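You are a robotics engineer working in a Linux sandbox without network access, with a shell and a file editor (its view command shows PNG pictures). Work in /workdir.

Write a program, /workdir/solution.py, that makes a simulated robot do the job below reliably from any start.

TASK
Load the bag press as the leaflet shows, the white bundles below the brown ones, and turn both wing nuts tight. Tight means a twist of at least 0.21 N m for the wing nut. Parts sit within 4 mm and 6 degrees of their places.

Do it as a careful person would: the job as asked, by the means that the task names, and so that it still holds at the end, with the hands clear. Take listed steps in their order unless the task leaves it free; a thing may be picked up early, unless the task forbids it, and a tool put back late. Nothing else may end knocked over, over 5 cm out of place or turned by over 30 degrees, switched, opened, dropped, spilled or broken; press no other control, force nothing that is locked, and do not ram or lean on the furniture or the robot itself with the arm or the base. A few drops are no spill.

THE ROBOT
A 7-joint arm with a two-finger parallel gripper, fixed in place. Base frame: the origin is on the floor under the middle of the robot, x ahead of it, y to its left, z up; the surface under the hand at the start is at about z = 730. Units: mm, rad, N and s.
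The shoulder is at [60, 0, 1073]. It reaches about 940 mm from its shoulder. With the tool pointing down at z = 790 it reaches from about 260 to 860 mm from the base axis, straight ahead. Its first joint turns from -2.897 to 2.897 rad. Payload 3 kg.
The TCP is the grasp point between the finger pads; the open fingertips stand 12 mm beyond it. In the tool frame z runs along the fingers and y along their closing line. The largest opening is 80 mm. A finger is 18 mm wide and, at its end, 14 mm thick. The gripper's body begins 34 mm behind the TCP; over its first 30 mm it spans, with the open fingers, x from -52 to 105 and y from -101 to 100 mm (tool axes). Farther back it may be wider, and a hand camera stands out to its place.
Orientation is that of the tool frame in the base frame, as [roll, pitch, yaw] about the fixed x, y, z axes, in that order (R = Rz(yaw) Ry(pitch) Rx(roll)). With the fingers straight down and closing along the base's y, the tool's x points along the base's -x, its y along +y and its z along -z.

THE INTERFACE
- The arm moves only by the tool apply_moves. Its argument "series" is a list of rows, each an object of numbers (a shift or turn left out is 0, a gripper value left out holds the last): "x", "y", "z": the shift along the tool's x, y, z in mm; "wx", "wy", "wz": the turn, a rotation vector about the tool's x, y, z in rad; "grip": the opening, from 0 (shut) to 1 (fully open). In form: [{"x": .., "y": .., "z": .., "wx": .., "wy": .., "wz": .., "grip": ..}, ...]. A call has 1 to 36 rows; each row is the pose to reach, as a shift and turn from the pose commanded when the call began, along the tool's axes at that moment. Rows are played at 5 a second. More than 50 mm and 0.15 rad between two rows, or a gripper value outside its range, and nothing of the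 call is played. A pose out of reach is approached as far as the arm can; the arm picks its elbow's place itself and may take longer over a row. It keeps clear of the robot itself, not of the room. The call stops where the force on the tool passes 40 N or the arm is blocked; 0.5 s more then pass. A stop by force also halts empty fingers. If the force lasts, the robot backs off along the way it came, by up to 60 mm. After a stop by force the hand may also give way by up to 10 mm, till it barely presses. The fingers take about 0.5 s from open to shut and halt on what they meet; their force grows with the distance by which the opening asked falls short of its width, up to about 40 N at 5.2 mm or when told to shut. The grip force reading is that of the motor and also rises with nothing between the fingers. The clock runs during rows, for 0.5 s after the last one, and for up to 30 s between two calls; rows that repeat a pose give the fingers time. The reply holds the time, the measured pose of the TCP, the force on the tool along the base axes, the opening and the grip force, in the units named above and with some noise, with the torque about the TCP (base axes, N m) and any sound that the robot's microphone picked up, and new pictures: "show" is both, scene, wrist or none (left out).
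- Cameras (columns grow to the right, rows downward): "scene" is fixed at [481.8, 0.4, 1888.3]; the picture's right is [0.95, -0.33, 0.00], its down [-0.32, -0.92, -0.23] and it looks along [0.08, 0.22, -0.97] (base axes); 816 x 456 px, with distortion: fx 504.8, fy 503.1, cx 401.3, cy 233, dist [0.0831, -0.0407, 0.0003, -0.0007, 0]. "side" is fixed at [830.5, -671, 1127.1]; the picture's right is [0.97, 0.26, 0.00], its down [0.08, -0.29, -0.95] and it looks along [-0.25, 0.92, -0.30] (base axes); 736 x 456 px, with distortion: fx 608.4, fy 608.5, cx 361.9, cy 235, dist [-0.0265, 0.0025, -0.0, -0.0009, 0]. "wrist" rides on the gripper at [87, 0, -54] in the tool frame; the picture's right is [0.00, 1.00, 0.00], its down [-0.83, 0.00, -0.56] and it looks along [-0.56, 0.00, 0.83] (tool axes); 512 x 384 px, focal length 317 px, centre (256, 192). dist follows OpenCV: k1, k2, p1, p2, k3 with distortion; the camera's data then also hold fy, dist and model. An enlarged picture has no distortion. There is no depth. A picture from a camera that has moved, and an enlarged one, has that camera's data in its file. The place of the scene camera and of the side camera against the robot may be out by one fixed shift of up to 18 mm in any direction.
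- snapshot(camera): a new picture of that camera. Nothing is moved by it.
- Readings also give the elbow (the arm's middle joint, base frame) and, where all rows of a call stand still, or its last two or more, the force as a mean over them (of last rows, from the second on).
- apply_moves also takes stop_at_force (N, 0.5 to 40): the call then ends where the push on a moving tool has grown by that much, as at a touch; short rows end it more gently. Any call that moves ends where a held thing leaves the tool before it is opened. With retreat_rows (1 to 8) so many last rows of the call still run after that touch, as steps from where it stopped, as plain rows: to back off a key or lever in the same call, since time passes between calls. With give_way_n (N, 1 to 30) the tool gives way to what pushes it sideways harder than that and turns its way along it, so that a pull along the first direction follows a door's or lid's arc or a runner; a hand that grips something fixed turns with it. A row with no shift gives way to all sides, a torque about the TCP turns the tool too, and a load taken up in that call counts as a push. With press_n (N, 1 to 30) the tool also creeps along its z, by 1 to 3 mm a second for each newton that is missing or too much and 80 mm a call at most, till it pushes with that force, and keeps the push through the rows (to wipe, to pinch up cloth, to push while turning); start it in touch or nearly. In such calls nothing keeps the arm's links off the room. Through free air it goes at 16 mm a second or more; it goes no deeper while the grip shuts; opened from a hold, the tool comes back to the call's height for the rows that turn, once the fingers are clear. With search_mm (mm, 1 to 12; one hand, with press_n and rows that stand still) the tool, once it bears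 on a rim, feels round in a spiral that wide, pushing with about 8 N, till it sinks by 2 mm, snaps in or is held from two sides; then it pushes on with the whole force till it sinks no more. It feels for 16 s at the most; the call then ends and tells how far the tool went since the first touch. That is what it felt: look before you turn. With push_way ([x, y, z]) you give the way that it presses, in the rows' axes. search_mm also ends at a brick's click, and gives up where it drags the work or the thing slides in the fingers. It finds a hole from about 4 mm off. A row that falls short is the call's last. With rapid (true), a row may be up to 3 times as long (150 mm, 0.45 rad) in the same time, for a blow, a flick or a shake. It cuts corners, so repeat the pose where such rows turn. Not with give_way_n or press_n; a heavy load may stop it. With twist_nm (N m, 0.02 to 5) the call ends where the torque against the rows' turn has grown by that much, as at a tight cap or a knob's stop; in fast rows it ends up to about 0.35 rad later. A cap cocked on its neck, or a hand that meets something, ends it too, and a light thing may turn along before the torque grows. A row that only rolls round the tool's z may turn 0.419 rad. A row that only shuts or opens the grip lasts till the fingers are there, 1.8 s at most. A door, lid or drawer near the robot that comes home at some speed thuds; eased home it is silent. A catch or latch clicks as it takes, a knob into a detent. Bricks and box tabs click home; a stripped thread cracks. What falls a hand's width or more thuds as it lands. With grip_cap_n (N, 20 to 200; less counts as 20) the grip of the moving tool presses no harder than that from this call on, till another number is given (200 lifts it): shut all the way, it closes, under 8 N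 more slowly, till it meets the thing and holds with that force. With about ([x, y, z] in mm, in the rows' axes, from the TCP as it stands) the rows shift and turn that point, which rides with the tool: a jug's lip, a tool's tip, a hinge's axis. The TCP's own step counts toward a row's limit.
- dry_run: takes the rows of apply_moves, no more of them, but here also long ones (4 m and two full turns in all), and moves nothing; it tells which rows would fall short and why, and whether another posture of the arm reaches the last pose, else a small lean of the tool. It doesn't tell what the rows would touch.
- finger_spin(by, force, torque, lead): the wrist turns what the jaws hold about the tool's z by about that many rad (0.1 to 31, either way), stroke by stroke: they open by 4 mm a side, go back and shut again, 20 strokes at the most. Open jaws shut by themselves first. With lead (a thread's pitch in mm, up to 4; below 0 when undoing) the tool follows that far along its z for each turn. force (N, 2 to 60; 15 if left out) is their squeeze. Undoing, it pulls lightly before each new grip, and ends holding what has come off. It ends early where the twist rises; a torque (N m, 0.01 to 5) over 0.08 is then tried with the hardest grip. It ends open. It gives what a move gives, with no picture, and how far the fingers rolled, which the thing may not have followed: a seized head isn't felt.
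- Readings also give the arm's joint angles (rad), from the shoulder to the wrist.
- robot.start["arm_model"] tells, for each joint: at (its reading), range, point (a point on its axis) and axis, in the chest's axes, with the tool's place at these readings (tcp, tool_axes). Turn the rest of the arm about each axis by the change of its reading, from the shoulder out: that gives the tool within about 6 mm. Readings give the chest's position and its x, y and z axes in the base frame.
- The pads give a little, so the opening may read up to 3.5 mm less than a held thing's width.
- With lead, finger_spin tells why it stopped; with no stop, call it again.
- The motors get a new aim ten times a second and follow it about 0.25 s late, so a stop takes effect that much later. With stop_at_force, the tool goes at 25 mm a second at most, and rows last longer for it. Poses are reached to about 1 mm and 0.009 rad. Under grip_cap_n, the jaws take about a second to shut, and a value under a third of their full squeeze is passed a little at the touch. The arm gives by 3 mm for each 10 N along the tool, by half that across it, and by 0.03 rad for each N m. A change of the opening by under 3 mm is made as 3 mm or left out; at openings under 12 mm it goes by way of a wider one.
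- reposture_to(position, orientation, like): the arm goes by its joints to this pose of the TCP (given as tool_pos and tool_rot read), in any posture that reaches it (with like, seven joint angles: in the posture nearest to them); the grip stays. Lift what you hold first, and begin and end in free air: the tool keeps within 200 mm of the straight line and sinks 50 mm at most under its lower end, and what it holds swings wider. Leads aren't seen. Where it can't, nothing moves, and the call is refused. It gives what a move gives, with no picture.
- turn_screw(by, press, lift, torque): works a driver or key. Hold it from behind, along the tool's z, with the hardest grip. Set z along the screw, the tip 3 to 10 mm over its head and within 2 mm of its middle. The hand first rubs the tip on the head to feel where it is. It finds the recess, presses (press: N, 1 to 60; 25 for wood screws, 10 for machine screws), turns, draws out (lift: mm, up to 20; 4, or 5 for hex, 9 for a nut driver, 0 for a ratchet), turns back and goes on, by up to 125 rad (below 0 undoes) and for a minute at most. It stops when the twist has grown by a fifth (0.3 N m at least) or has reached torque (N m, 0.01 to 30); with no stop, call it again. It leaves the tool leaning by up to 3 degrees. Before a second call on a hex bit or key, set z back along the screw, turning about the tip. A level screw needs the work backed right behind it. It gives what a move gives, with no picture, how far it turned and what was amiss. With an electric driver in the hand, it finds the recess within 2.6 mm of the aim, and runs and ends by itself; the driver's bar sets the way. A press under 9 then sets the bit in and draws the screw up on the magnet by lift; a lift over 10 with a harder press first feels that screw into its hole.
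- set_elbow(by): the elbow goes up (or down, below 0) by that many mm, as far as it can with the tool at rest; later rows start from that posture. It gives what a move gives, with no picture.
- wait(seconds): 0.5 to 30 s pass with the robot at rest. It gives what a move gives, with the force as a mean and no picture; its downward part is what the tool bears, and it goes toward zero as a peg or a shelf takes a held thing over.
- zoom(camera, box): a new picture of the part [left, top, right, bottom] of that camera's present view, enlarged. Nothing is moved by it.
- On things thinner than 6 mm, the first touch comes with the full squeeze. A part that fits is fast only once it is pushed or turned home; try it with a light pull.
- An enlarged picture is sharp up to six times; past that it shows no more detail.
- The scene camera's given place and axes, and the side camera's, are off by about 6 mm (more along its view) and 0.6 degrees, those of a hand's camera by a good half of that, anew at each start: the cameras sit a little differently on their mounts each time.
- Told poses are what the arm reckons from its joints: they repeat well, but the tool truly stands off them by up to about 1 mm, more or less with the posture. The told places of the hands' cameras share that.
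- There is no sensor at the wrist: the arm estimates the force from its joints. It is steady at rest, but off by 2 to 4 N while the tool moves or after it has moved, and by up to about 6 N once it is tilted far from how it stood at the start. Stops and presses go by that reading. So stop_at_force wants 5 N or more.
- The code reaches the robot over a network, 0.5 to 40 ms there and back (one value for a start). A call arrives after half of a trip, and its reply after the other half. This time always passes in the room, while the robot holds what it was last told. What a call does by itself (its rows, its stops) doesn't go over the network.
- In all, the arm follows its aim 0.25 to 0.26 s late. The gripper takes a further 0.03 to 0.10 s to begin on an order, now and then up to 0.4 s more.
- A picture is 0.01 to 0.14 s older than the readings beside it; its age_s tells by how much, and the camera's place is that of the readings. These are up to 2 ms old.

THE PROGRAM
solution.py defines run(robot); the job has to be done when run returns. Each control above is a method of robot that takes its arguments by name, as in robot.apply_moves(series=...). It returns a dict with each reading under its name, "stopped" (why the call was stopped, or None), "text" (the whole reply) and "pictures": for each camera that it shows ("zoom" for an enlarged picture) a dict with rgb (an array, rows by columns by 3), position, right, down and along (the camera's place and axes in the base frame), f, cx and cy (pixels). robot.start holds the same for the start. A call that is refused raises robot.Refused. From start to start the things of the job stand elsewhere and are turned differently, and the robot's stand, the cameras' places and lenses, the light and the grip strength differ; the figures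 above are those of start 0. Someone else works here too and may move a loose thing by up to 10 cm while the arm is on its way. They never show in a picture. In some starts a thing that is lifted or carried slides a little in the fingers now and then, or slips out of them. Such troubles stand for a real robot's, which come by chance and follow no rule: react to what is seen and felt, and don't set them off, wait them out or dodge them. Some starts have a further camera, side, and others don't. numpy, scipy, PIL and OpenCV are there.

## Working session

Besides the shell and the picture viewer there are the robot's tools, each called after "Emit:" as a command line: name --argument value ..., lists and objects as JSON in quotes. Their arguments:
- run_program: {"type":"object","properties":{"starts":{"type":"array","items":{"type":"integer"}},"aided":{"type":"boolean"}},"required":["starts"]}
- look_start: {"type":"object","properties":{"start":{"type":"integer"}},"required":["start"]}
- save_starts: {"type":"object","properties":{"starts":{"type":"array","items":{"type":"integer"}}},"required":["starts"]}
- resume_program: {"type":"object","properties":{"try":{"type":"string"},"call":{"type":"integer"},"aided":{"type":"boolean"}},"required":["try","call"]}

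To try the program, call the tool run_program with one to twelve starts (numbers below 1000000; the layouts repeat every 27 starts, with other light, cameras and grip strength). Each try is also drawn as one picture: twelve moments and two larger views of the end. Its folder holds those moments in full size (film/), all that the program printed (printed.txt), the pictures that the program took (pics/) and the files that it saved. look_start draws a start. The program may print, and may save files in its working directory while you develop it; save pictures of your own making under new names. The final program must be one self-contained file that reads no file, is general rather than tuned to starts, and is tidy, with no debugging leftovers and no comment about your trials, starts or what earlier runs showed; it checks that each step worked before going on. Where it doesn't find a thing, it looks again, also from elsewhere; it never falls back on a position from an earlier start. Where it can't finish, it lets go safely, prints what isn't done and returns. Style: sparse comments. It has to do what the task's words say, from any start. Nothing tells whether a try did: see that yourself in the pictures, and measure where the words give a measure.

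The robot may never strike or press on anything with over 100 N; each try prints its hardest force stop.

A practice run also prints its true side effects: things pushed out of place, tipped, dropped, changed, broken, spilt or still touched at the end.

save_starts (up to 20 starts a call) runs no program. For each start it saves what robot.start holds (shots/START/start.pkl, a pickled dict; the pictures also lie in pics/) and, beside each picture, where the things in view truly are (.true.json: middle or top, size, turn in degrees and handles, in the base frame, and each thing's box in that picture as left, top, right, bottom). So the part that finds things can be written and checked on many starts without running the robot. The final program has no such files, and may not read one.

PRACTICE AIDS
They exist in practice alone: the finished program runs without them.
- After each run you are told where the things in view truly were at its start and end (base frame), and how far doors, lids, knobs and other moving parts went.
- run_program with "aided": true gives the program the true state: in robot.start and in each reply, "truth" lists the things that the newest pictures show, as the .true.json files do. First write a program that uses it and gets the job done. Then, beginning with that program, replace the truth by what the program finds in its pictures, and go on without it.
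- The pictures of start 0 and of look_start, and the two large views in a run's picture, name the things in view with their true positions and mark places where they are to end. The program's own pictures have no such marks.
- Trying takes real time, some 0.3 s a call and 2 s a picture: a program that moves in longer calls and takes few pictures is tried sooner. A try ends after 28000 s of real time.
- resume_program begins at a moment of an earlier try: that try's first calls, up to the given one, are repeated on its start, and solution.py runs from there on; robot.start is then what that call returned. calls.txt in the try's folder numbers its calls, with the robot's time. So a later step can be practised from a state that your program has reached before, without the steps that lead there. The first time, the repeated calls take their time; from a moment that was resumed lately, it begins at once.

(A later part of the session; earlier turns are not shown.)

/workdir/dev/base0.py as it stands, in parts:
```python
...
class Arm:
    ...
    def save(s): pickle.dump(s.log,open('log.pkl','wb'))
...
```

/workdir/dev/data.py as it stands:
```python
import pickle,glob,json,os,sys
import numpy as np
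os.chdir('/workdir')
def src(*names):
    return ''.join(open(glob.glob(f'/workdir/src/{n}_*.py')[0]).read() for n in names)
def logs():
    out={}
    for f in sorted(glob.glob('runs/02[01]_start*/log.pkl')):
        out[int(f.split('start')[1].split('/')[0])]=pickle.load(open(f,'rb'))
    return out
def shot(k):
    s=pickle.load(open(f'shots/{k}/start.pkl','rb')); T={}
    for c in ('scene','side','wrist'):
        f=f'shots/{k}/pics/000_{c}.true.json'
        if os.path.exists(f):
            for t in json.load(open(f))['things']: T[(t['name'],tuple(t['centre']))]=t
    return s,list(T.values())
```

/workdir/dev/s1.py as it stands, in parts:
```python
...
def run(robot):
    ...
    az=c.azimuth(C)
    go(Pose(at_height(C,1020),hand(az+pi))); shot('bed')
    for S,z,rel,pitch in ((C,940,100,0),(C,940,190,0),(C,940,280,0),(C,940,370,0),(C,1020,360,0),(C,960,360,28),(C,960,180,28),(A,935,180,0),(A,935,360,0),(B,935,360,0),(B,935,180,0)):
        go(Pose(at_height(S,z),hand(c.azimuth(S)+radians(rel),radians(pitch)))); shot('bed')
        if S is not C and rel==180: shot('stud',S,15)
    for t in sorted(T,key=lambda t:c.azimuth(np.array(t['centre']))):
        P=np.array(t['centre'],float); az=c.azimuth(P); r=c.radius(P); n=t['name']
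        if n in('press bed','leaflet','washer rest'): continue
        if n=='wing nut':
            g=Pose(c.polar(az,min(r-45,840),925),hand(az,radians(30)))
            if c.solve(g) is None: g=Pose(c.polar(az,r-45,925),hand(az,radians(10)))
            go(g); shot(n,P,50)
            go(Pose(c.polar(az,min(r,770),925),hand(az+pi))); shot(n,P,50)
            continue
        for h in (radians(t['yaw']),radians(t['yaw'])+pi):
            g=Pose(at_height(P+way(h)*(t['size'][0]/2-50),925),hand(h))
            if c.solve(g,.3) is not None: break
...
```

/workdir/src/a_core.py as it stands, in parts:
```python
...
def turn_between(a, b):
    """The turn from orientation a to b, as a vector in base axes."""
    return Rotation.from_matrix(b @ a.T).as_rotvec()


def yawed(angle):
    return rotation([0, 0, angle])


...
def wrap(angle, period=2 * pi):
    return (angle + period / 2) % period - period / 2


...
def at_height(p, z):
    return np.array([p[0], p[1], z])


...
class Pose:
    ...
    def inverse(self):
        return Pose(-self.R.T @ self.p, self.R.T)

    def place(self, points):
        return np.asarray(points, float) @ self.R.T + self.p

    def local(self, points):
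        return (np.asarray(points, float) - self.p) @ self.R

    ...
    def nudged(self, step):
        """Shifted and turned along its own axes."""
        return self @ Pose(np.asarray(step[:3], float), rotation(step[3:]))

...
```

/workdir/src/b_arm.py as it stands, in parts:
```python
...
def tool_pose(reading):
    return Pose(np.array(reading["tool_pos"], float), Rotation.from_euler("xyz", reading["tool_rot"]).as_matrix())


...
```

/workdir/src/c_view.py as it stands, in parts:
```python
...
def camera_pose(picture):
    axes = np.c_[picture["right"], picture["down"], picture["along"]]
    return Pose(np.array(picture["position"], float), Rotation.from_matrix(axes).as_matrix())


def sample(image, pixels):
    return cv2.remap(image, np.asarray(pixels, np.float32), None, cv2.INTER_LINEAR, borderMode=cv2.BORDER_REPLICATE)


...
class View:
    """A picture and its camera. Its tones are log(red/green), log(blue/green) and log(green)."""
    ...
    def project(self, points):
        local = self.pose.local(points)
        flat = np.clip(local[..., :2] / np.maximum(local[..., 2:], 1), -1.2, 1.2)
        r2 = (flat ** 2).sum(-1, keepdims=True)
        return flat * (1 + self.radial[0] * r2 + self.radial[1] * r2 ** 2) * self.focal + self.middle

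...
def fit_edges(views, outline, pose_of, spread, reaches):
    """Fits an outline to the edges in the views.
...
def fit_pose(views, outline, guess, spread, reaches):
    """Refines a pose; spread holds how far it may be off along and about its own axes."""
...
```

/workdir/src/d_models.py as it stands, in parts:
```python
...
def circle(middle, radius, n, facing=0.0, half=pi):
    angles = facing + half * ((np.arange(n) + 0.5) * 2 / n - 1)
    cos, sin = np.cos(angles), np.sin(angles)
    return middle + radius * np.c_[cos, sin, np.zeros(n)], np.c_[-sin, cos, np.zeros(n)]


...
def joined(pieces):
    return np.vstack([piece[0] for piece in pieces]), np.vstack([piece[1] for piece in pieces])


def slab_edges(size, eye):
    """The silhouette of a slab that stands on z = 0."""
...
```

View /workdir/tmp/m1.png

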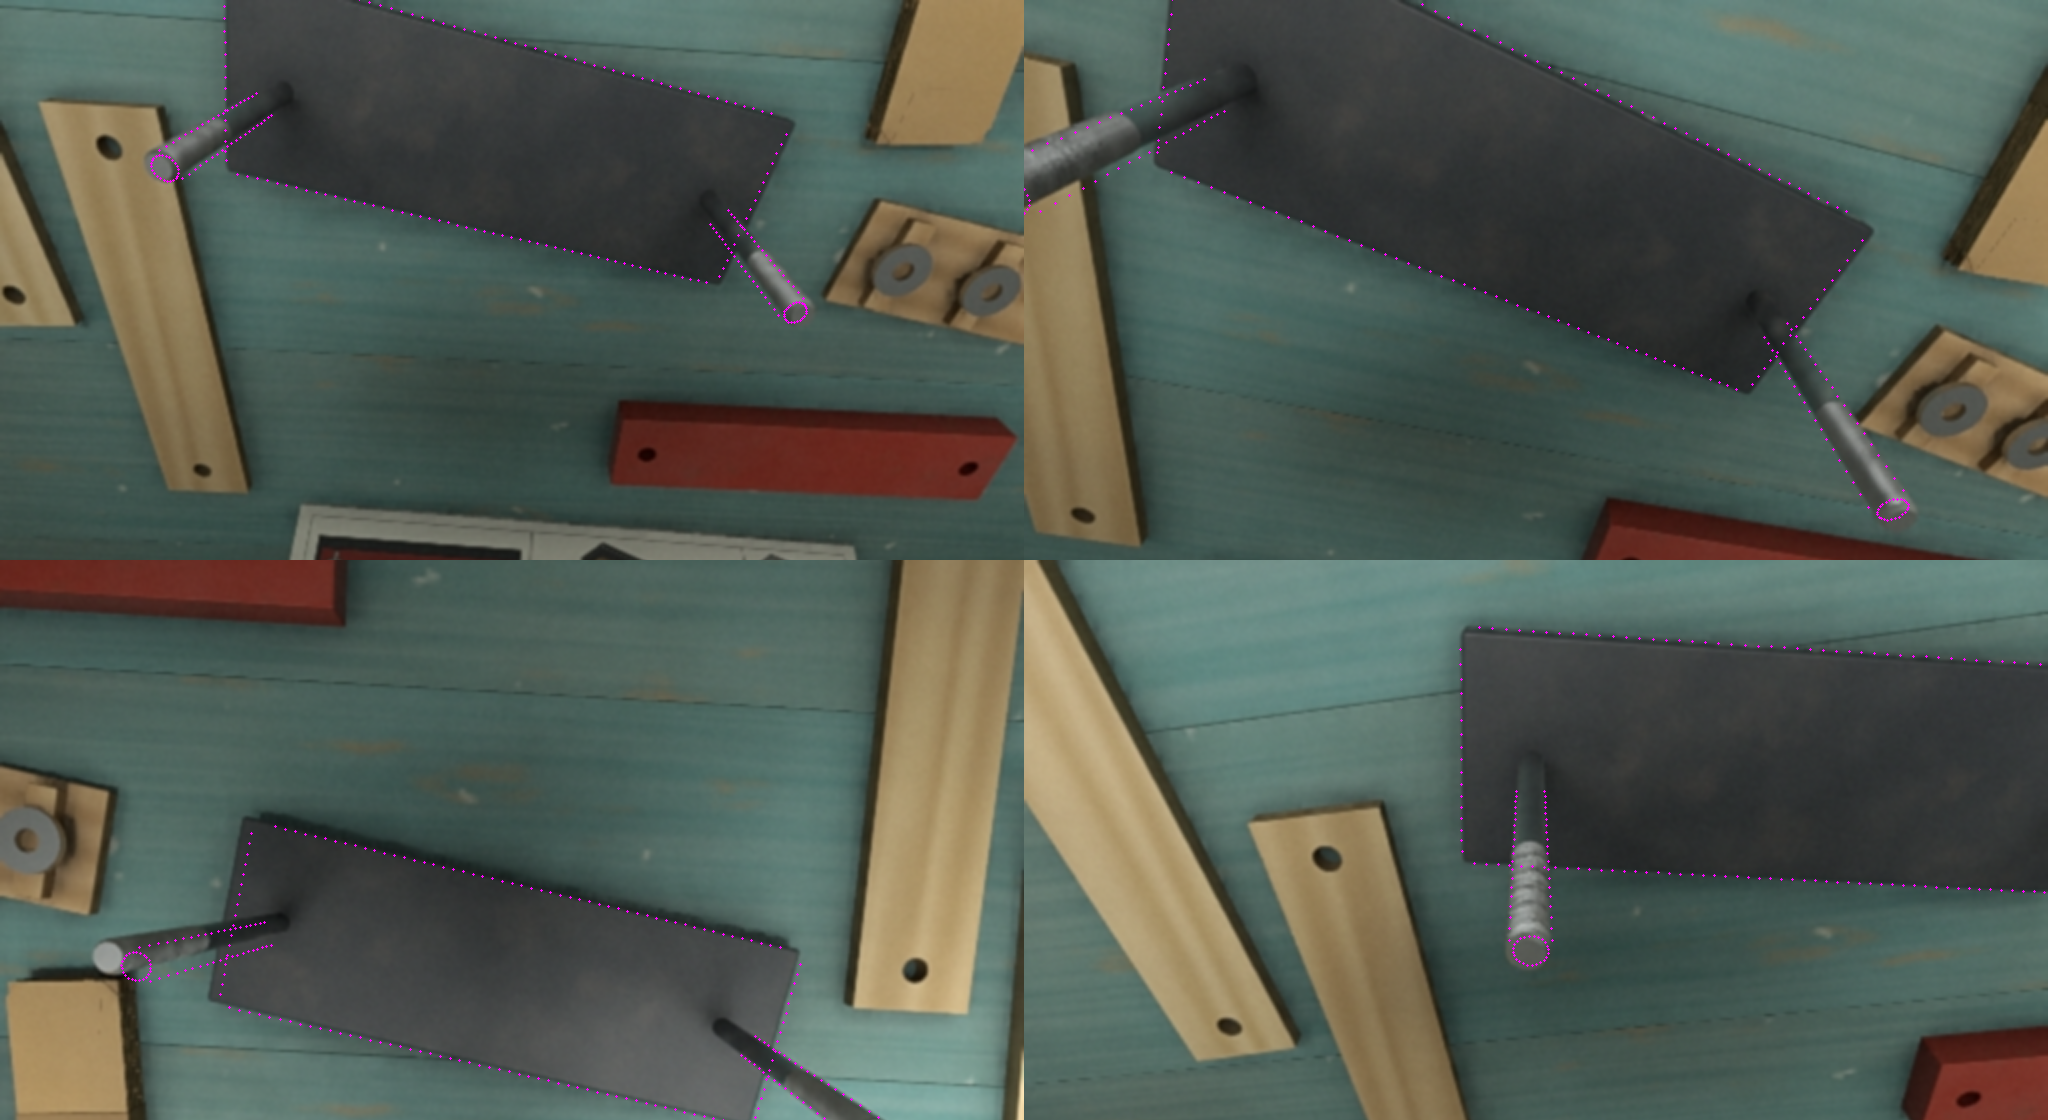

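```bash
cd /workdir && cat > dev/t_cal3.py <<'E'
__name__='x'; exec(open('/workdir/dev/t_cal.py').read())
L=logs()
for k in (14,17,26,12):
    log=L[k]
    t=[t for t in log[0]['truth'] if t['name']=='press bed'][0]
    g=Pose(at_height(t['centre'],730),yawed(radians(t['yaw'])))
    for l in log:
        if l['tag']!='bed': continue
        v=View(l['pic'])
        best=max((fit_pose([v],bed_outline,g.nudged([dx,dy,0,0,0,0]),[8,8,8,.01,.01,.02],[8,6,4,3,2,1.5,1,1,.7]) for dx in (-5,0,5) for dy in (-5,0,5)),key=lambda r:r[1])
        b,sh=best
        d=v.pose.local(b.p)-v.pose.local(g.p)
        e=Pose(l['p'],l['R']).inverse()@v.told
        print(k,d,turn_between(g.R,b.R)@v.pose.R*57.3,round(sh,2),l['pic']['age_s'],e.p)
E
python3 dev/t_cal3.py
```

```text
14 [-2.14 -3.1  -5.46] [ 0.06 -0.05  0.71] 0.74 0.085 [ 86.61   0.81 -54.  ]
14 [-2.49 -4.76 -6.7 ] [ 0.07 -0.43  0.64] 0.83 0.091 [ 87.3    0.14 -54.13]
14 [-0.28 -2.78 -1.8 ] [-0.02 -0.63  0.58] 0.66 0.095 [ 86.47   0.85 -54.26]
14 [-4.57 -1.56 -6.74] [ 0.41 -0.46  0.49] 0.86 0.076 [ 85.96  -0.29 -54.54]
14 [-4.21 -3.37 -7.73] [ 0.07 -0.29  0.7 ] 0.71 0.08 [ 86.5  -0.9 -54.5]
14 [-4.89 -3.12 -7.19] [-0.01 -0.27  0.58] 0.78 0.08 [ 86.57  -0.97 -54.27]
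14 [-5.59 -3.11 -6.23] [-0.18  0.08  0.5 ] 0.68 0.08 [ 86.91  -0.61 -54.46]
14 [-2.67 -2.93 -6.4 ] [0.02 0.11 0.62] 0.79 0.066 [ 87.14   0.34 -54.22]
14 [-2.2  -3.26 -2.25] [ 0.51 -0.63  0.56] 0.88 0.075 [ 86.83   0.93 -54.2 ]
14 [-4.67 -3.88 -5.43] [ 0.35 -0.42  0.63] 0.92 0.083 [ 86.45  -0.81 -54.57]
14 [-4.84 -3.59 -5.65] [ 0.24 -0.54  0.52] 0.89 0.091 [ 86.65  -1.03 -54.35]
14 [-1.38 -3.58 -3.35] [ 0.54 -0.54  0.74] 0.84 0.067 [ 86.27   0.75 -54.07]
17 [ 5.67  2.89 -2.47] [-0.18  0.32 -0.21] 0.66 0.098 [ 87.02   0.69 -54.54]
17 [ 2.84  3.59 -4.13] [0.09 0.57 0.  ] 0.82 0.109 [ 87.38  -0.43 -54.42]
17 [2.71 2.04 0.51] [-0.4   0.54 -0.17] 0.63 0.121 [ 87.21   1.03 -54.32]
17 [ 4.02  3.94 -2.22] [-0.06  0.5  -0.27] 0.76 0.099 [ 85.67   0.81 -54.4 ]
17 [ 4.72  4.84 -1.95] [ 0.3   0.12 -0.37] 0.66 0.109 [ 85.98  -0.71 -54.43]
17 [-4.23  2.57 10.89] [ 0.1   0.46 -0.33] 0.69 0.111 [ 85.92  -0.64 -54.36]
17 [ 3.51  4.46 -2.99] [-0.27  0.22  0.08] 0.6 0.115 [ 86.46  -0.54 -54.7 ]
17 [ 3.58  2.95 -4.67] [-0.09  0.44 -0.09] 0.74 0.1 [ 87.46   0.71 -54.1 ]
17 [ 3.02  2.2  -1.78] [ 0.41  0.55 -0.3 ] 0.82 0.114 [ 87.41   0.49 -54.75]
17 [3.51 4.2  0.64] [ 0.32  1.   -0.13] 0.87 0.094 [ 86.01  -0.68 -54.56]
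17 [1.35 3.45 7.43] [ 0.47  0.32 -0.4 ] 0.76 0.111 [ 86.16  -0.87 -54.36]
17 [3.3  1.86 1.28] [ 0.42  0.74 -0.09] 0.84 0.107 [ 86.97   0.85 -54.18]
26 [-2.34  3.64  1.58] [-0.24  0.13 -0.21] 0.75 0.042 [ 86.41   0.57 -54.3 ]
26 [-2.63  3.37 -0.07] [-0.08  0.06 -0.22] 0.84 0.025 [ 87.68   0.24 -54.72]
26 [-2.12  3.6   1.04] [-0.12  0.04 -0.2 ] 0.66 0.041 [ 86.26   0.56 -54.54]
26 [-2.17  4.85 -0.82] [ 0.33  0.17 -0.28] 0.84 0.052 [ 85.99  -0.29 -54.4 ]
26 [-2.77  4.83 -0.71] [ 0.09  0.46 -0.25] 0.65 0.052 [ 86.66  -1.14 -54.54]
26 [-2.69  5.05 -0.35] [-0.02  0.17 -0.22] 0.77 0.033 [ 86.95  -0.66 -54.58]
26 [-2.52  4.82 -1.01] [-0.06  0.24 -0.33] 0.71 0.048 [ 87.23  -1.12 -54.29]
26 [-1.43  4.06 -1.03] [ 0.14  0.27 -0.29] 0.84 0.052 [ 86.81   0.94 -54.51]
26 [-1.81  3.89  3.12] [ 0.64  0.12 -0.12] 0.87 0.033 [ 86.31   0.7  -54.5 ]
26 [-3.11  4.27  2.78] [ 0.32 -0.08 -0.31] 0.88 0.041 [ 86.84  -0.72 -54.43]
26 [-3.03  4.26 12.16] [ 0.65  0.06 -0.16] 0.84 0.05 [ 86.54  -1.16 -54.3 ]
26 [-2.03  3.31  2.93] [ 0.69  0.07 -0.32] 0.85 0.048 [ 86.68   0.99 -54.4 ]
12 [ 0.56  1.59 10.42] [0.15 0.33 0.21] 0.71 0.023 [ 85.72   0.05 -54.27]
12 [1.79 0.37 7.35] [0.07 0.05 0.02] 0.85 0.041 [ 86.39   0.88 -54.3 ]
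12 [1.22 2.88 8.39] [-0.42  0.2   0.06] 0.59 0.046 [ 85.77  -0.31 -54.33]
12 [-0.41 -0.02  5.08] [ 0.26 -0.12 -0.19] 0.8 0.034 [ 86.93  -0.61 -54.07]
12 [-6.87  0.51 -3.68] [-0.33 -0.05  0.04] 0.59 0.041 [ 87.26   0.02 -54.63]
12 [0.5  0.3  7.05] [ 0.08 -0.18 -0.03] 0.76 0.027 [ 87.38   0.04 -54.27]
12 [ 0.21 -0.41  7.22] [ 0.04 -0.22 -0.01] 0.7 0.021 [ 87.69   0.12 -53.64]
12 [0.47 1.81 7.45] [-0.01 -0.32 -0.01] 0.79 0.034 [ 86.15  -0.07 -54.63]
12 [ 1.31  0.96 12.38] [ 0.55 -0.08 -0.17] 0.85 0.029 [ 85.63   0.27 -53.93]
12 [-0.22 -0.25 10.27] [ 0.37 -0.35 -0.05] 0.85 0.039 [ 87.22  -0.15 -54.07]
12 [ 1.37 -0.92 20.83] [ 0.74  0.05 -0.02] 0.84 0.049 [ 87.     0.27 -54.44]
12 [ 1.21  0.9  12.07] [0.52 0.01 0.04] 0.82 0.023 [ 85.72  -0.33 -54.37]
```

```bash
cd /workdir && cat > dev/t_cal4.py <<'E'
__name__='x'; exec(open('/workdir/dev/t_cal.py').read())
L=logs()
nom=np.array([86.6,0,-54.3])
for k in (14,12):
    for l in L[k][1:]:
        c=camera_pose(l['pic']); t=Pose(l['p'],l['R'])
        print(k,l['tag'][:5],t.p.round(),round(math.degrees(t.yaw)),c.p-t.place(nom),Rotation.from_matrix(t.R.T@c.R).as_euler('xyz',degrees=True))
for k in range(0,30,2):
    s,_=shot(k); c=camera_pose(s['pictures']['wrist']); t=tool_pose(s)
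    print(k,t.p.round(),c.p-t.place(nom),Rotation.from_matrix(t.R.T@c.R).as_euler('xyz',degrees=True), t.p-np.array(s['arm_model']['tcp'])-s['chest position'])
E
python3 dev/t_cal4.py
```

```text
14 bed [ 462.  445. 1020.] -132 [-0.61  0.54 -0.3 ] [-34.28   0.13  89.97]
14 bed [461. 445. 940.] 148 [-0.52  0.49 -0.17] [-34.15   0.07  89.94]
14 bed [462. 444. 939.] -122 [-0.66  0.56 -0.04] [-34.31  -0.02  90.05]
14 bed [462. 445. 940.] -32 [-0.39  0.59  0.24] [-34.18  -0.03  89.99]
14 bed [462. 444. 940.] 58 [-0.81  0.4   0.2 ] [-34.12  -0.04  89.97]
14 bed [ 462.  444. 1020.] 48 [-0.73  0.63 -0.03] [-34.18   0.01  89.93]
14 bed [462. 444. 960.] 48 [-0.31  0.55  0.28] [-34.15  -0.1   90.04]
14 bed [462. 444. 960.] -132 [-0.59 -0.16  0.18] [-34.28   0.04  89.93]
14 bed [524. 355. 935.] -142 [-0.75  0.59 -0.1 ] [-34.25   0.03  90.06]
14 stud [524. 355. 935.] -142 [-0.75  0.59 -0.1 ] [-34.25   0.03  90.06]
14 bed [524. 356. 935.] 38 [-0.62  0.55  0.27] [-34.15   0.    90.05]
14 bed [400. 533. 934.] 57 [-0.83  0.6   0.05] [-34.1    0.    89.98]
14 bed [400. 533. 935.] -122 [-0.45  0.68 -0.23] [-34.23   0.02  89.95]
14 stud [400. 533. 935.] -122 [-0.45  0.68 -0.23] [-34.23   0.02  89.95]
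14 press [774. 118. 926.] -148 [-0.89  0.59 -0.1 ] [-34.27   0.07  89.98]
14 press [604. 179. 926.] -132 [-0.69  0.57  0.14] [-34.26   0.04  90.01]
14 press [633. 335. 925.] -135 [-0.32  0.19  0.2 ] [-34.22   0.07  90.04]
14 white [372. 316. 925.] -63 [-0.33  0.56  0.3 ] [-34.28  -0.07  90.04]
14 press [501. 670. 925.] -45 [-0.74  0.73 -0.2 ] [-34.23  -0.01  90.05]
14 washe [323. 665. 926.] -55 [-0.5   0.46 -0.17] [-34.31  -0.01  89.99]
14 washe [292. 710. 925.] -55 [-0.63  0.3  -0.17] [-34.31  -0.05  90.05]
14 brown [273. 545. 926.] 49 [-0.48  0.48  0.  ] [-34.22  -0.08  89.99]
14 wing  [260. 719. 925.] 74 [-0.47  0.92 -0.05] [-34.2    0.02  90.09]
14 wing  [266. 742. 925.] -105 [-0.44  0.66  0.03] [-34.29   0.03  90.  ]
14 white [204. 590. 925.] 47 [-0.4   0.47  0.23] [-34.23  -0.01  90.05]
14 wing  [134. 753. 925.] 84 [-0.51  0.87  0.05] [-34.15  -0.04  90.  ]
14 wing  [136. 766. 925.] -96 [-0.74  0.39 -0.1 ] [-34.26  -0.06  90.03]
14 brown [ 90. 608. 926.] -107 [-0.46  0.48 -0.03] [-34.22  -0.02  90.  ]
12 bed [ 535.  412. 1020.] -139 [ 0.63  0.62 -0.03] [-34.2   -0.    90.03]
12 bed [535. 412. 940.] 141 [0.72 0.55 0.  ] [-34.18   0.02  90.07]
12 bed [535. 412. 940.] -129 [0.76 0.45 0.03] [-34.26   0.05  89.99]
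12 bed [535. 412. 940.] -39 [ 0.64  0.27 -0.23] [-34.23   0.01  90.07]
12 bed [535. 412. 940.] 51 [0.43 0.5  0.33] [-34.22   0.03  90.04]
12 bed [ 535.  412. 1020.] 41 [ 0.61  0.48 -0.03] [-34.19   0.02  90.04]
12 bed [535. 412. 960.] 41 [ 1.04  0.74 -0.07] [-34.19   0.01  90.02]
12 bed [535. 411. 960.] -139 [0.46 0.31 0.08] [-34.26   0.1   90.03]
12 bed [613. 336. 936.] -149 [ 0.69  0.73 -0.37] [-34.25   0.02  89.99]
12 stud [613. 336. 936.] -149 [ 0.59  0.73 -0.37] [-34.25   0.01  89.98]
12 bed [613. 337. 935.] 31 [ 0.45  0.45 -0.23] [-34.19  -0.01  89.98]
12 bed [457. 487. 935.] 51 [0.46 0.14 0.14] [-34.12  -0.06  90.02]
12 bed [457. 487. 935.] -129 [0.81 0.47 0.07] [-34.17   0.07  89.98]
12 stud [457. 487. 935.] -129 [0.81 0.37 0.07] [-34.16   0.08  89.98]
12 press [744.  23. 925.] -175 [0.53 0.01 0.03] [-34.21   0.07  90.01]
12 press [646. 118. 925.] -138 [ 0.82  0.68 -0.2 ] [-34.19  -0.02  90.04]
12 press [580. 180. 925.] -137 [0.92 0.71 0.27] [-34.18   0.06  90.06]
12 press [709. 425. 925.] -43 [ 0.53  0.46 -0.34] [-34.27  -0.01  90.02]
12 white [416. 319. 925.] -58 [ 0.71  0.58 -0.2 ] [-34.24  -0.07  90.07]
12 white [502. 632. 924.] -125 [0.28 0.56 0.3 ] [-34.22   0.04  90.11]
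12 washe [442. 624. 925.] -45 [ 0.09  0.51 -0.33] [-34.24  -0.05  90.04]
12 brown [361. 503. 925.] 42 [ 0.56  0.24 -0.2 ] [-34.23  -0.09  90.07]
12 washe [404. 664. 925.] -45 [0.65 0.37 0.17] [-34.16   0.02  90.07]
12 wing  [291. 565. 925.] 68 [ 0.87  0.8  -0.19] [-34.21  -0.02  90.04]
12 wing  [309. 606. 925.] -112 [ 0.62  0.76 -0.25] [-34.28  -0.04  90.02]
12 wing  [212. 453. 925.] 72 [0.75 0.69 0.16] [-34.15   0.01  90.05]
12 wing  [227. 496. 925.] -108 [ 0.51  0.35 -0.04] [-34.28   0.02  90.  ]
12 brown [193. 662. 925.] 43 [ 0.42  0.23 -0.17] [-34.18   0.05  90.04]
0 [ 202.  376. 1077.] [-0.6  -0.45 -0.1 ] [-34.28  -0.    90.08] [ 0.1 -0.1  0. ]
2 [437. 212. 991.] [-0.1  1.   0.1] [-34.27   0.04  90.06] [ 0.4  0.  -0.1]
4 [ 497.  197. 1076.] [-0.3  -0.99  0.5 ] [-34.15   0.07  90.03] [-0.   0.3 -0.2]
6 [ 435.  216. 1034.] [ 0.8  -0.73  0.2 ] [-34.2    0.07  89.97] [0.  0.1 0. ]
8 [  18.  514. 1015.] [ 0.9  -0.86  0.3 ] [-34.16   0.05  90.03] [0.  0.1 0.1]
10 [ 390.  378. 1062.] [0.9  0.67 0.3 ] [-34.17  -0.04  90.  ] [-0.2 -0.1 -0.1]
12 [  50.  442. 1012.] [0.8  0.44 0.  ] [-34.23   0.02  89.97] [-0.5 -0.1 -0.1]
14 [ 110.  440. 1062.] [-0.5   0.42  0.3 ] [-34.16   0.06  90.05] [ 0.  0. -0.]
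16 [167. 386. 980.] [ 1.1  -0.61  0.2 ] [-34.15  -0.05  89.95] [-0.2  0.2  0.1]
18 [ 273.  398. 1059.] [-1.1   0.38  0.5 ] [-34.18   0.05  90.01] [-0.2  0.1 -0.1]
20 [392. 240. 976.] [ 0.4  -0.57 -0.1 ] [-34.29  -0.07  90.09] [-0.2  0.  -0.1]
22 [ 448.  272. 1046.] [0.1  0.47 0.5 ] [-34.22  -0.09  90.02] [ 0.   0.1 -0.5]
24 [ 400.  111. 1035.] [-0.7   0.07  0.2 ] [-34.12  -0.09  89.93] [-0.4  0.1  0.2]
26 [271. 359. 999.] [-0.7   0.85  0.3 ] [-34.16   0.03  89.98] [-0.3  0.2  0. ]
28 [ 366. -242. 1076.] [0.3  0.79 0.1 ] [-34.19  -0.    90.02] [-0.2  0.   0. ]
```

```bash
cd /workdir && cat > dev/t_cal.py <<'E'
exec(open('/workdir/dev/data.py').read()); exec(src('a','b','c','d'))
np.set_printoptions(precision=2,suppress=True,linewidth=200)
def draw(v,pose,outline,s=2):
    im=cv2.resize(v.rgb,None,fx=s,fy=s,interpolation=cv2.INTER_CUBIC).clip(0,255).astype(np.uint8)
    for u in v.project(pose.place(outline(pose.local(v.pose.p))[0])): cv2.circle(im,tuple(int(c) for c in np.round((u+.5)*s-.5)),1,(255,0,255),-1)
    return im
def plate(eye): return joined(slab_edges((270,90,14),eye))
def calib(views,guess,stages=2):
    c0=Pose(np.zeros(3),np.eye(3)); z0=guess.p[2]
    for outline,reaches in ((plate,[12,9,6,4,3,2]),(bed_outline,[3,2,2,1.5,1,1,1]))[:stages]:
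        def parts(x): return guess.nudged([x[0],x[1],x[2],0,0,x[3]]), c0.nudged(x[4:])
        def pose_of(x,v):
            b,c=parts(x); return v.pose@(v.told@c).inverse()@b
        x,sh=fit_edges(views,outline,pose_of,[5,5,.7,.03,4,4,5,.01,.01,.01],reaches)
        guess,c0=parts(x)
    return guess,c0,sh,x
if __name__=='__main__':
  L=logs(); C={}
  for k,log in L.items():
    t=[t for t in log[0]['truth'] if t['name']=='press bed'][0]
    g=Pose(at_height(t['centre'],730),yawed(radians(t['yaw'])))
    V=[View(l['pic']) for l in log if l['tag']=='bed']
    for sel,st in ((range(12),1),(range(12),2),((0,1,3,5,6,7),2),((2,4,6,7,8,9,10,11),2)):
        b,c,sh,x=calib([V[i] for i in sel],g,st)
        print(k,b.p-g.p,round(math.degrees(wrap(b.yaw-g.yaw)),2),c.p,turn_between(np.eye(3),c.R)*57.3,round(sh,2))
        if len(sel)==12: C[k]=(b.p,b.R,c.p,c.R)
  pickle.dump(C,open('tmp/cal.pkl','wb'))
E
python3 dev/t_cal.py
```

```text
14 [-0.87  1.34 -0.23] -0.58 [2.68 3.81 5.78] [ 0.12  0.2  -0.14] 0.87
14 [-0.95  1.24 -0.61] -0.54 [2.37 3.51 6.48] [ 0.1   0.26 -0.16] 0.7
14 [-0.86  1.24  0.27] -0.45 [3.13 2.74 6.58] [-0.08  0.15 -0.18] 0.73
14 [-1.01  1.16 -0.67] -0.52 [2.41 3.38 6.63] [ 0.08  0.26 -0.18] 0.7
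22 [-0.11  1.1  -0.2 ] 0.13 [3.88 2.09 2.69] [-0.11  0.16 -0.07] 0.85
22 [-0.23  0.99 -0.62] 0.07 [3.46 1.48 3.33] [-0.19  0.2   0.01] 0.66
22 [-0.09  0.97  0.34] 0.14 [4.25 0.33 3.37] [-0.43  0.09 -0.05] 0.68
22 [-0.8   0.1  -0.06] 0.08 [ 5.16  2.06 -1.07] [-0.   -0.24 -0.07] 0.51
1 [ 0.26 -0.91  0.05] -0.23 [ 1.66 -0.64  0.02] [ 0.09  0.06 -0.17] 0.86
1 [ 0.11 -1.08  0.22] -0.24 [ 1.18 -1.39  0.83] [-0.06  0.14 -0.13] 0.65
1 [ 0.17 -1.17  0.66] -0.06 [ 1.57 -0.63  1.13] [ 0.06  0.13 -0.31] 0.68
1 [ 2.26 -1.04  0.46] -0.3 [0.66 1.14 0.18] [ 0.03  0.21 -0.05] 0.48
12 [ 0.67  0.72 -0.55] 0.07 [-1.12 -1.6  -9.67] [-0.11  0.06 -0.06] 0.88
12 [ 0.6   0.72 -0.6 ] 0.12 [-1.29 -1.88 -8.44] [-0.17  0.11 -0.11] 0.65
12 [0.68 0.72 0.17] 0.25 [-0.87 -1.1  -8.22] [-0.05  0.09 -0.21] 0.72
12 [2.05 2.29 0.49] 0.06 [-1.61  0.51 -9.26] [-0.11  0.17 -0.04] 0.5
15 [-0.24 -1.79 -0.24] 0.3 [-1.88 -0.85 -3.33] [-0.07  0.07  0.1 ] 0.89
15 [-0.31 -1.77 -0.12] 0.32 [-1.49 -2.08 -2.54] [-0.29 -0.01  0.09] 0.75
15 [-0.17 -1.77 -0.14] 0.18 [-1.56 -0.41 -3.46] [-0.01 -0.01  0.21] 0.72
15 [-0.41 -1.83 -0.12] 0.32 [-1.56 -1.74 -2.83] [-0.23  0.01  0.07] 0.79
17 [-0.93 -0.22 -0.4 ] 0.16 [ 0.06 -3.04  1.88] [ 0.14 -0.76 -0.02] 0.85
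17 [-0.82 -0.39 -0.47] 0.13 [ 0.91 -2.65  2.03] [ 0.22 -0.91 -0.04] 0.63
17 [-0.95 -0.04 -0.08] 0.3 [-0.07 -2.31  2.97] [ 0.26 -0.68 -0.19] 0.67
17 [0.57 1.04 0.33] 0.2 [0.26 2.04 1.9 ] [ 0.71 -0.72  0.  ] 0.5
20 [-0.34 -0.22 -0.79] 0.52 [-1.22 -0.73 -4.98] [-0.27 -0.33  0.14] 0.86
20 [-0.39 -0.3  -0.93] 0.45 [-0.9  -1.21 -3.87] [-0.35 -0.44  0.21] 0.66
20 [-0.27 -0.33 -0.47] 0.21 [-1.03 -0.21 -3.85] [-0.19 -0.44  0.44] 0.69
20 [-0.41 -0.29 -0.75] 0.48 [-1.08  1.23 -4.58] [ 0.09 -0.39  0.2 ] 0.65
26 [-0.58 -0.07 -0.57] 0.16 [ 1.84 -4.97 -1.19] [-0.05  0.09  0.13] 0.86
26 [-0.63 -0.13 -0.78] 0.15 [ 1.99 -5.07  0.19] [-0.07  0.06  0.1 ] 0.67
26 [-0.38 -0.19 -0.21] 0.13 [ 1.69 -4.48  0.25] [0.02 0.12 0.15] 0.74
26 [ 0.48  1.26 -0.54] 0.14 [ 1.8  -2.45  0.2 ] [0.08 0.09 0.14] 0.52
4 [-1.27  0.16 -0.16] 0.18 [ 0.66 -3.21 -1.85] [ 0.2  -0.1   0.08] 0.89
4 [-1.16 -0.05 -0.32] 0.12 [ 0.25 -2.43 -0.91] [ 0.35 -0.05  0.15] 0.69
4 [-1.01 -0.09  0.88] -0.02 [ 0.67 -3.97 -0.67] [ 0.02 -0.15  0.31] 0.77
4 [-1.15 -0.05 -0.15] 0.12 [ 0.5  -1.61 -1.52] [ 0.5  -0.12  0.13] 0.69
6 [ 1.13 -0.67 -0.01] 0.24 [-1.9  -1.41 -4.43] [ 0.04 -0.23 -0.02] 0.88
6 [ 1.12 -0.79  0.03] 0.27 [-1.98 -1.03 -3.45] [ 0.09 -0.21 -0.05] 0.67
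6 [ 1.16 -0.78  0.56] 0.44 [-1.61 -1.24 -3.3 ] [ 0.05 -0.23 -0.17] 0.73
6 [2.33 0.82 0.38] 0.1 [-2.54  2.42 -3.53] [ 0.36 -0.07  0.1 ] 0.51
```

```bash
cd /workdir && cat > dev/t_stud.py <<'E'
__name__='x'; exec(open('/workdir/dev/t_cal.py').read())
from PIL import Image
L=logs(); C=pickle.load(open('tmp/cal.pkl','rb')); ims=[]
for k,log in L.items():
    bp,bR,cp,cR=C[k]; b=Pose(bp,bR); c=Pose(cp,cR)
    for l,x in zip([l for l in log if l['tag']=='stud'],(108,-108)):
        v=View(l['pic'],c); g=b.nudged([x,0,142,0,0,0])
        p,sh=fit_pose([v],stud_outline,g,[2,2,0,0,0,0],[1.5,1,.6,.4,.3])
        print(k,p.p-g.p,round(sh,2))
        u=v.project(p.p).astype(int); im=draw(v,p,stud_outline,1)
        im=np.pad(im,((150,150),(150,150),(0,0)))
        ims.append(im[u[1]:u[1]+240,u[0]+50:u[0]+250])
Image.fromarray(np.vstack([np.hstack(ims[i:i+7]) for i in (0,7,13)])).save('tmp/m1.png')
E
python3 dev/t_stud.py
```

```text
14 [-0.34 -0.71  0.  ] 0.59
14 [0.67 0.95 0.  ] 0.95
22 [-0.1  -0.52  0.  ] 0.65
22 [-0.48 -0.2   0.  ] 0.67
1 [ 0.13 -0.25  0.  ] 0.94
1 [-0.02 -0.13  0.  ] 0.85
12 [-0.08  0.25  0.  ] 0.92
12 [0.08 0.15 0.  ] 0.93
15 [0.4  0.67 0.  ] 0.99
15 [0.24 0.57 0.  ] 0.93
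17 [0.79 1.29 0.  ] 0.75
17 [0.48 0.38 0.  ] 0.83
20 [0.31 0.41 0.  ] 0.89
20 [0.05 0.48 0.  ] 0.94
26 [0.63 0.7  0.  ] 0.97
26 [0.65 0.58 0.  ] 0.95
4 [-0.17 -0.12  0.  ] 0.61
4 [ 0.   -0.39  0.  ] 0.54
6 [0.43 0.13 0.  ] 0.92
6 [0.48 0.54 0.  ] 0.91
```

View /workdir/tmp/m1.png

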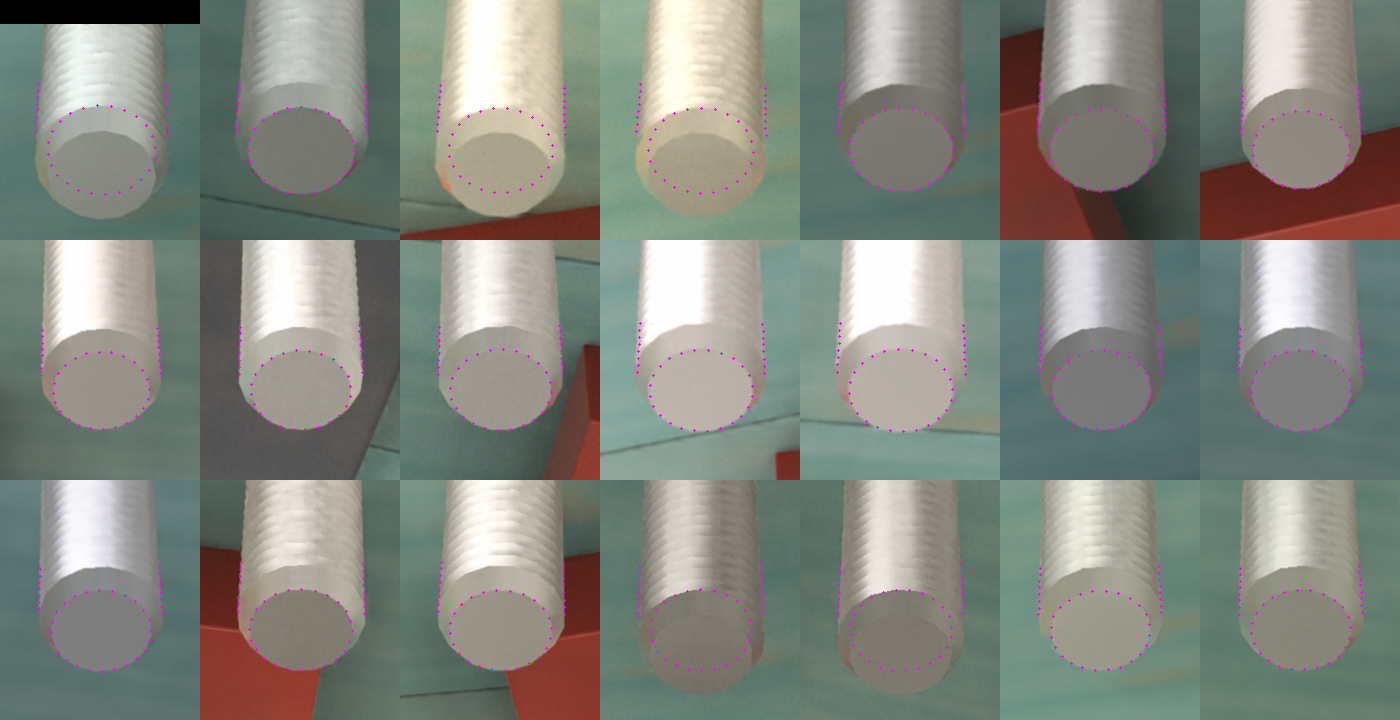

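```bash
cd /workdir && cat > dev/t_nut0.py <<'E'
__name__='x'; exec(open('/workdir/dev/t_cal.py').read())
from PIL import Image
L=logs(); C=pickle.load(open('tmp/cal.pkl','rb')); ims=[]
for k,log in L.items():
    bp,bR,cp,cR=C[k]; c=Pose(cp,cR)
    N=[t for t in log[0]['truth'] if t['name']=='wing nut']
    ls=[l for l in log if l['tag']=='wing nut']
    for l in ls[::2]:
        v=View(l['pic'],c)
        t=min(N,key=lambda t:np.linalg.norm(v.project(np.array(t['centre']))-v.size/2))
        g=Pose(np.array(t['centre'])+[0,0,2],yawed(radians(t['yaw'])-pi/2))
        xs=np.arange(-32,32,.2); ys=np.arange(20,-20,-.2)
        P=np.dstack([*np.meshgrid(xs,ys),np.zeros((len(ys),len(xs)))])
        im=sample(l['pic']['rgb'],v.project(g.place(P))).copy()
        for x in range(-30,31,5):
            for y in range(-15,16,5): cv2.circle(im,(int((x+32)*5),int((20-y)*5)),1,(255,255,0) if x and y else (255,0,0),-1)
        cv2.putText(im,f"{k} t{t['tilt']} z{t['centre'][2]}",(3,12),0,.45,(255,255,255))
        ims.append(im)
Image.fromarray(np.vstack([np.hstack(ims[i:i+5]) for i in (0,5,10,15)])).save('tmp/m1.png')
E
python3 dev/t_nut0.py
```

```text
(no output)
```

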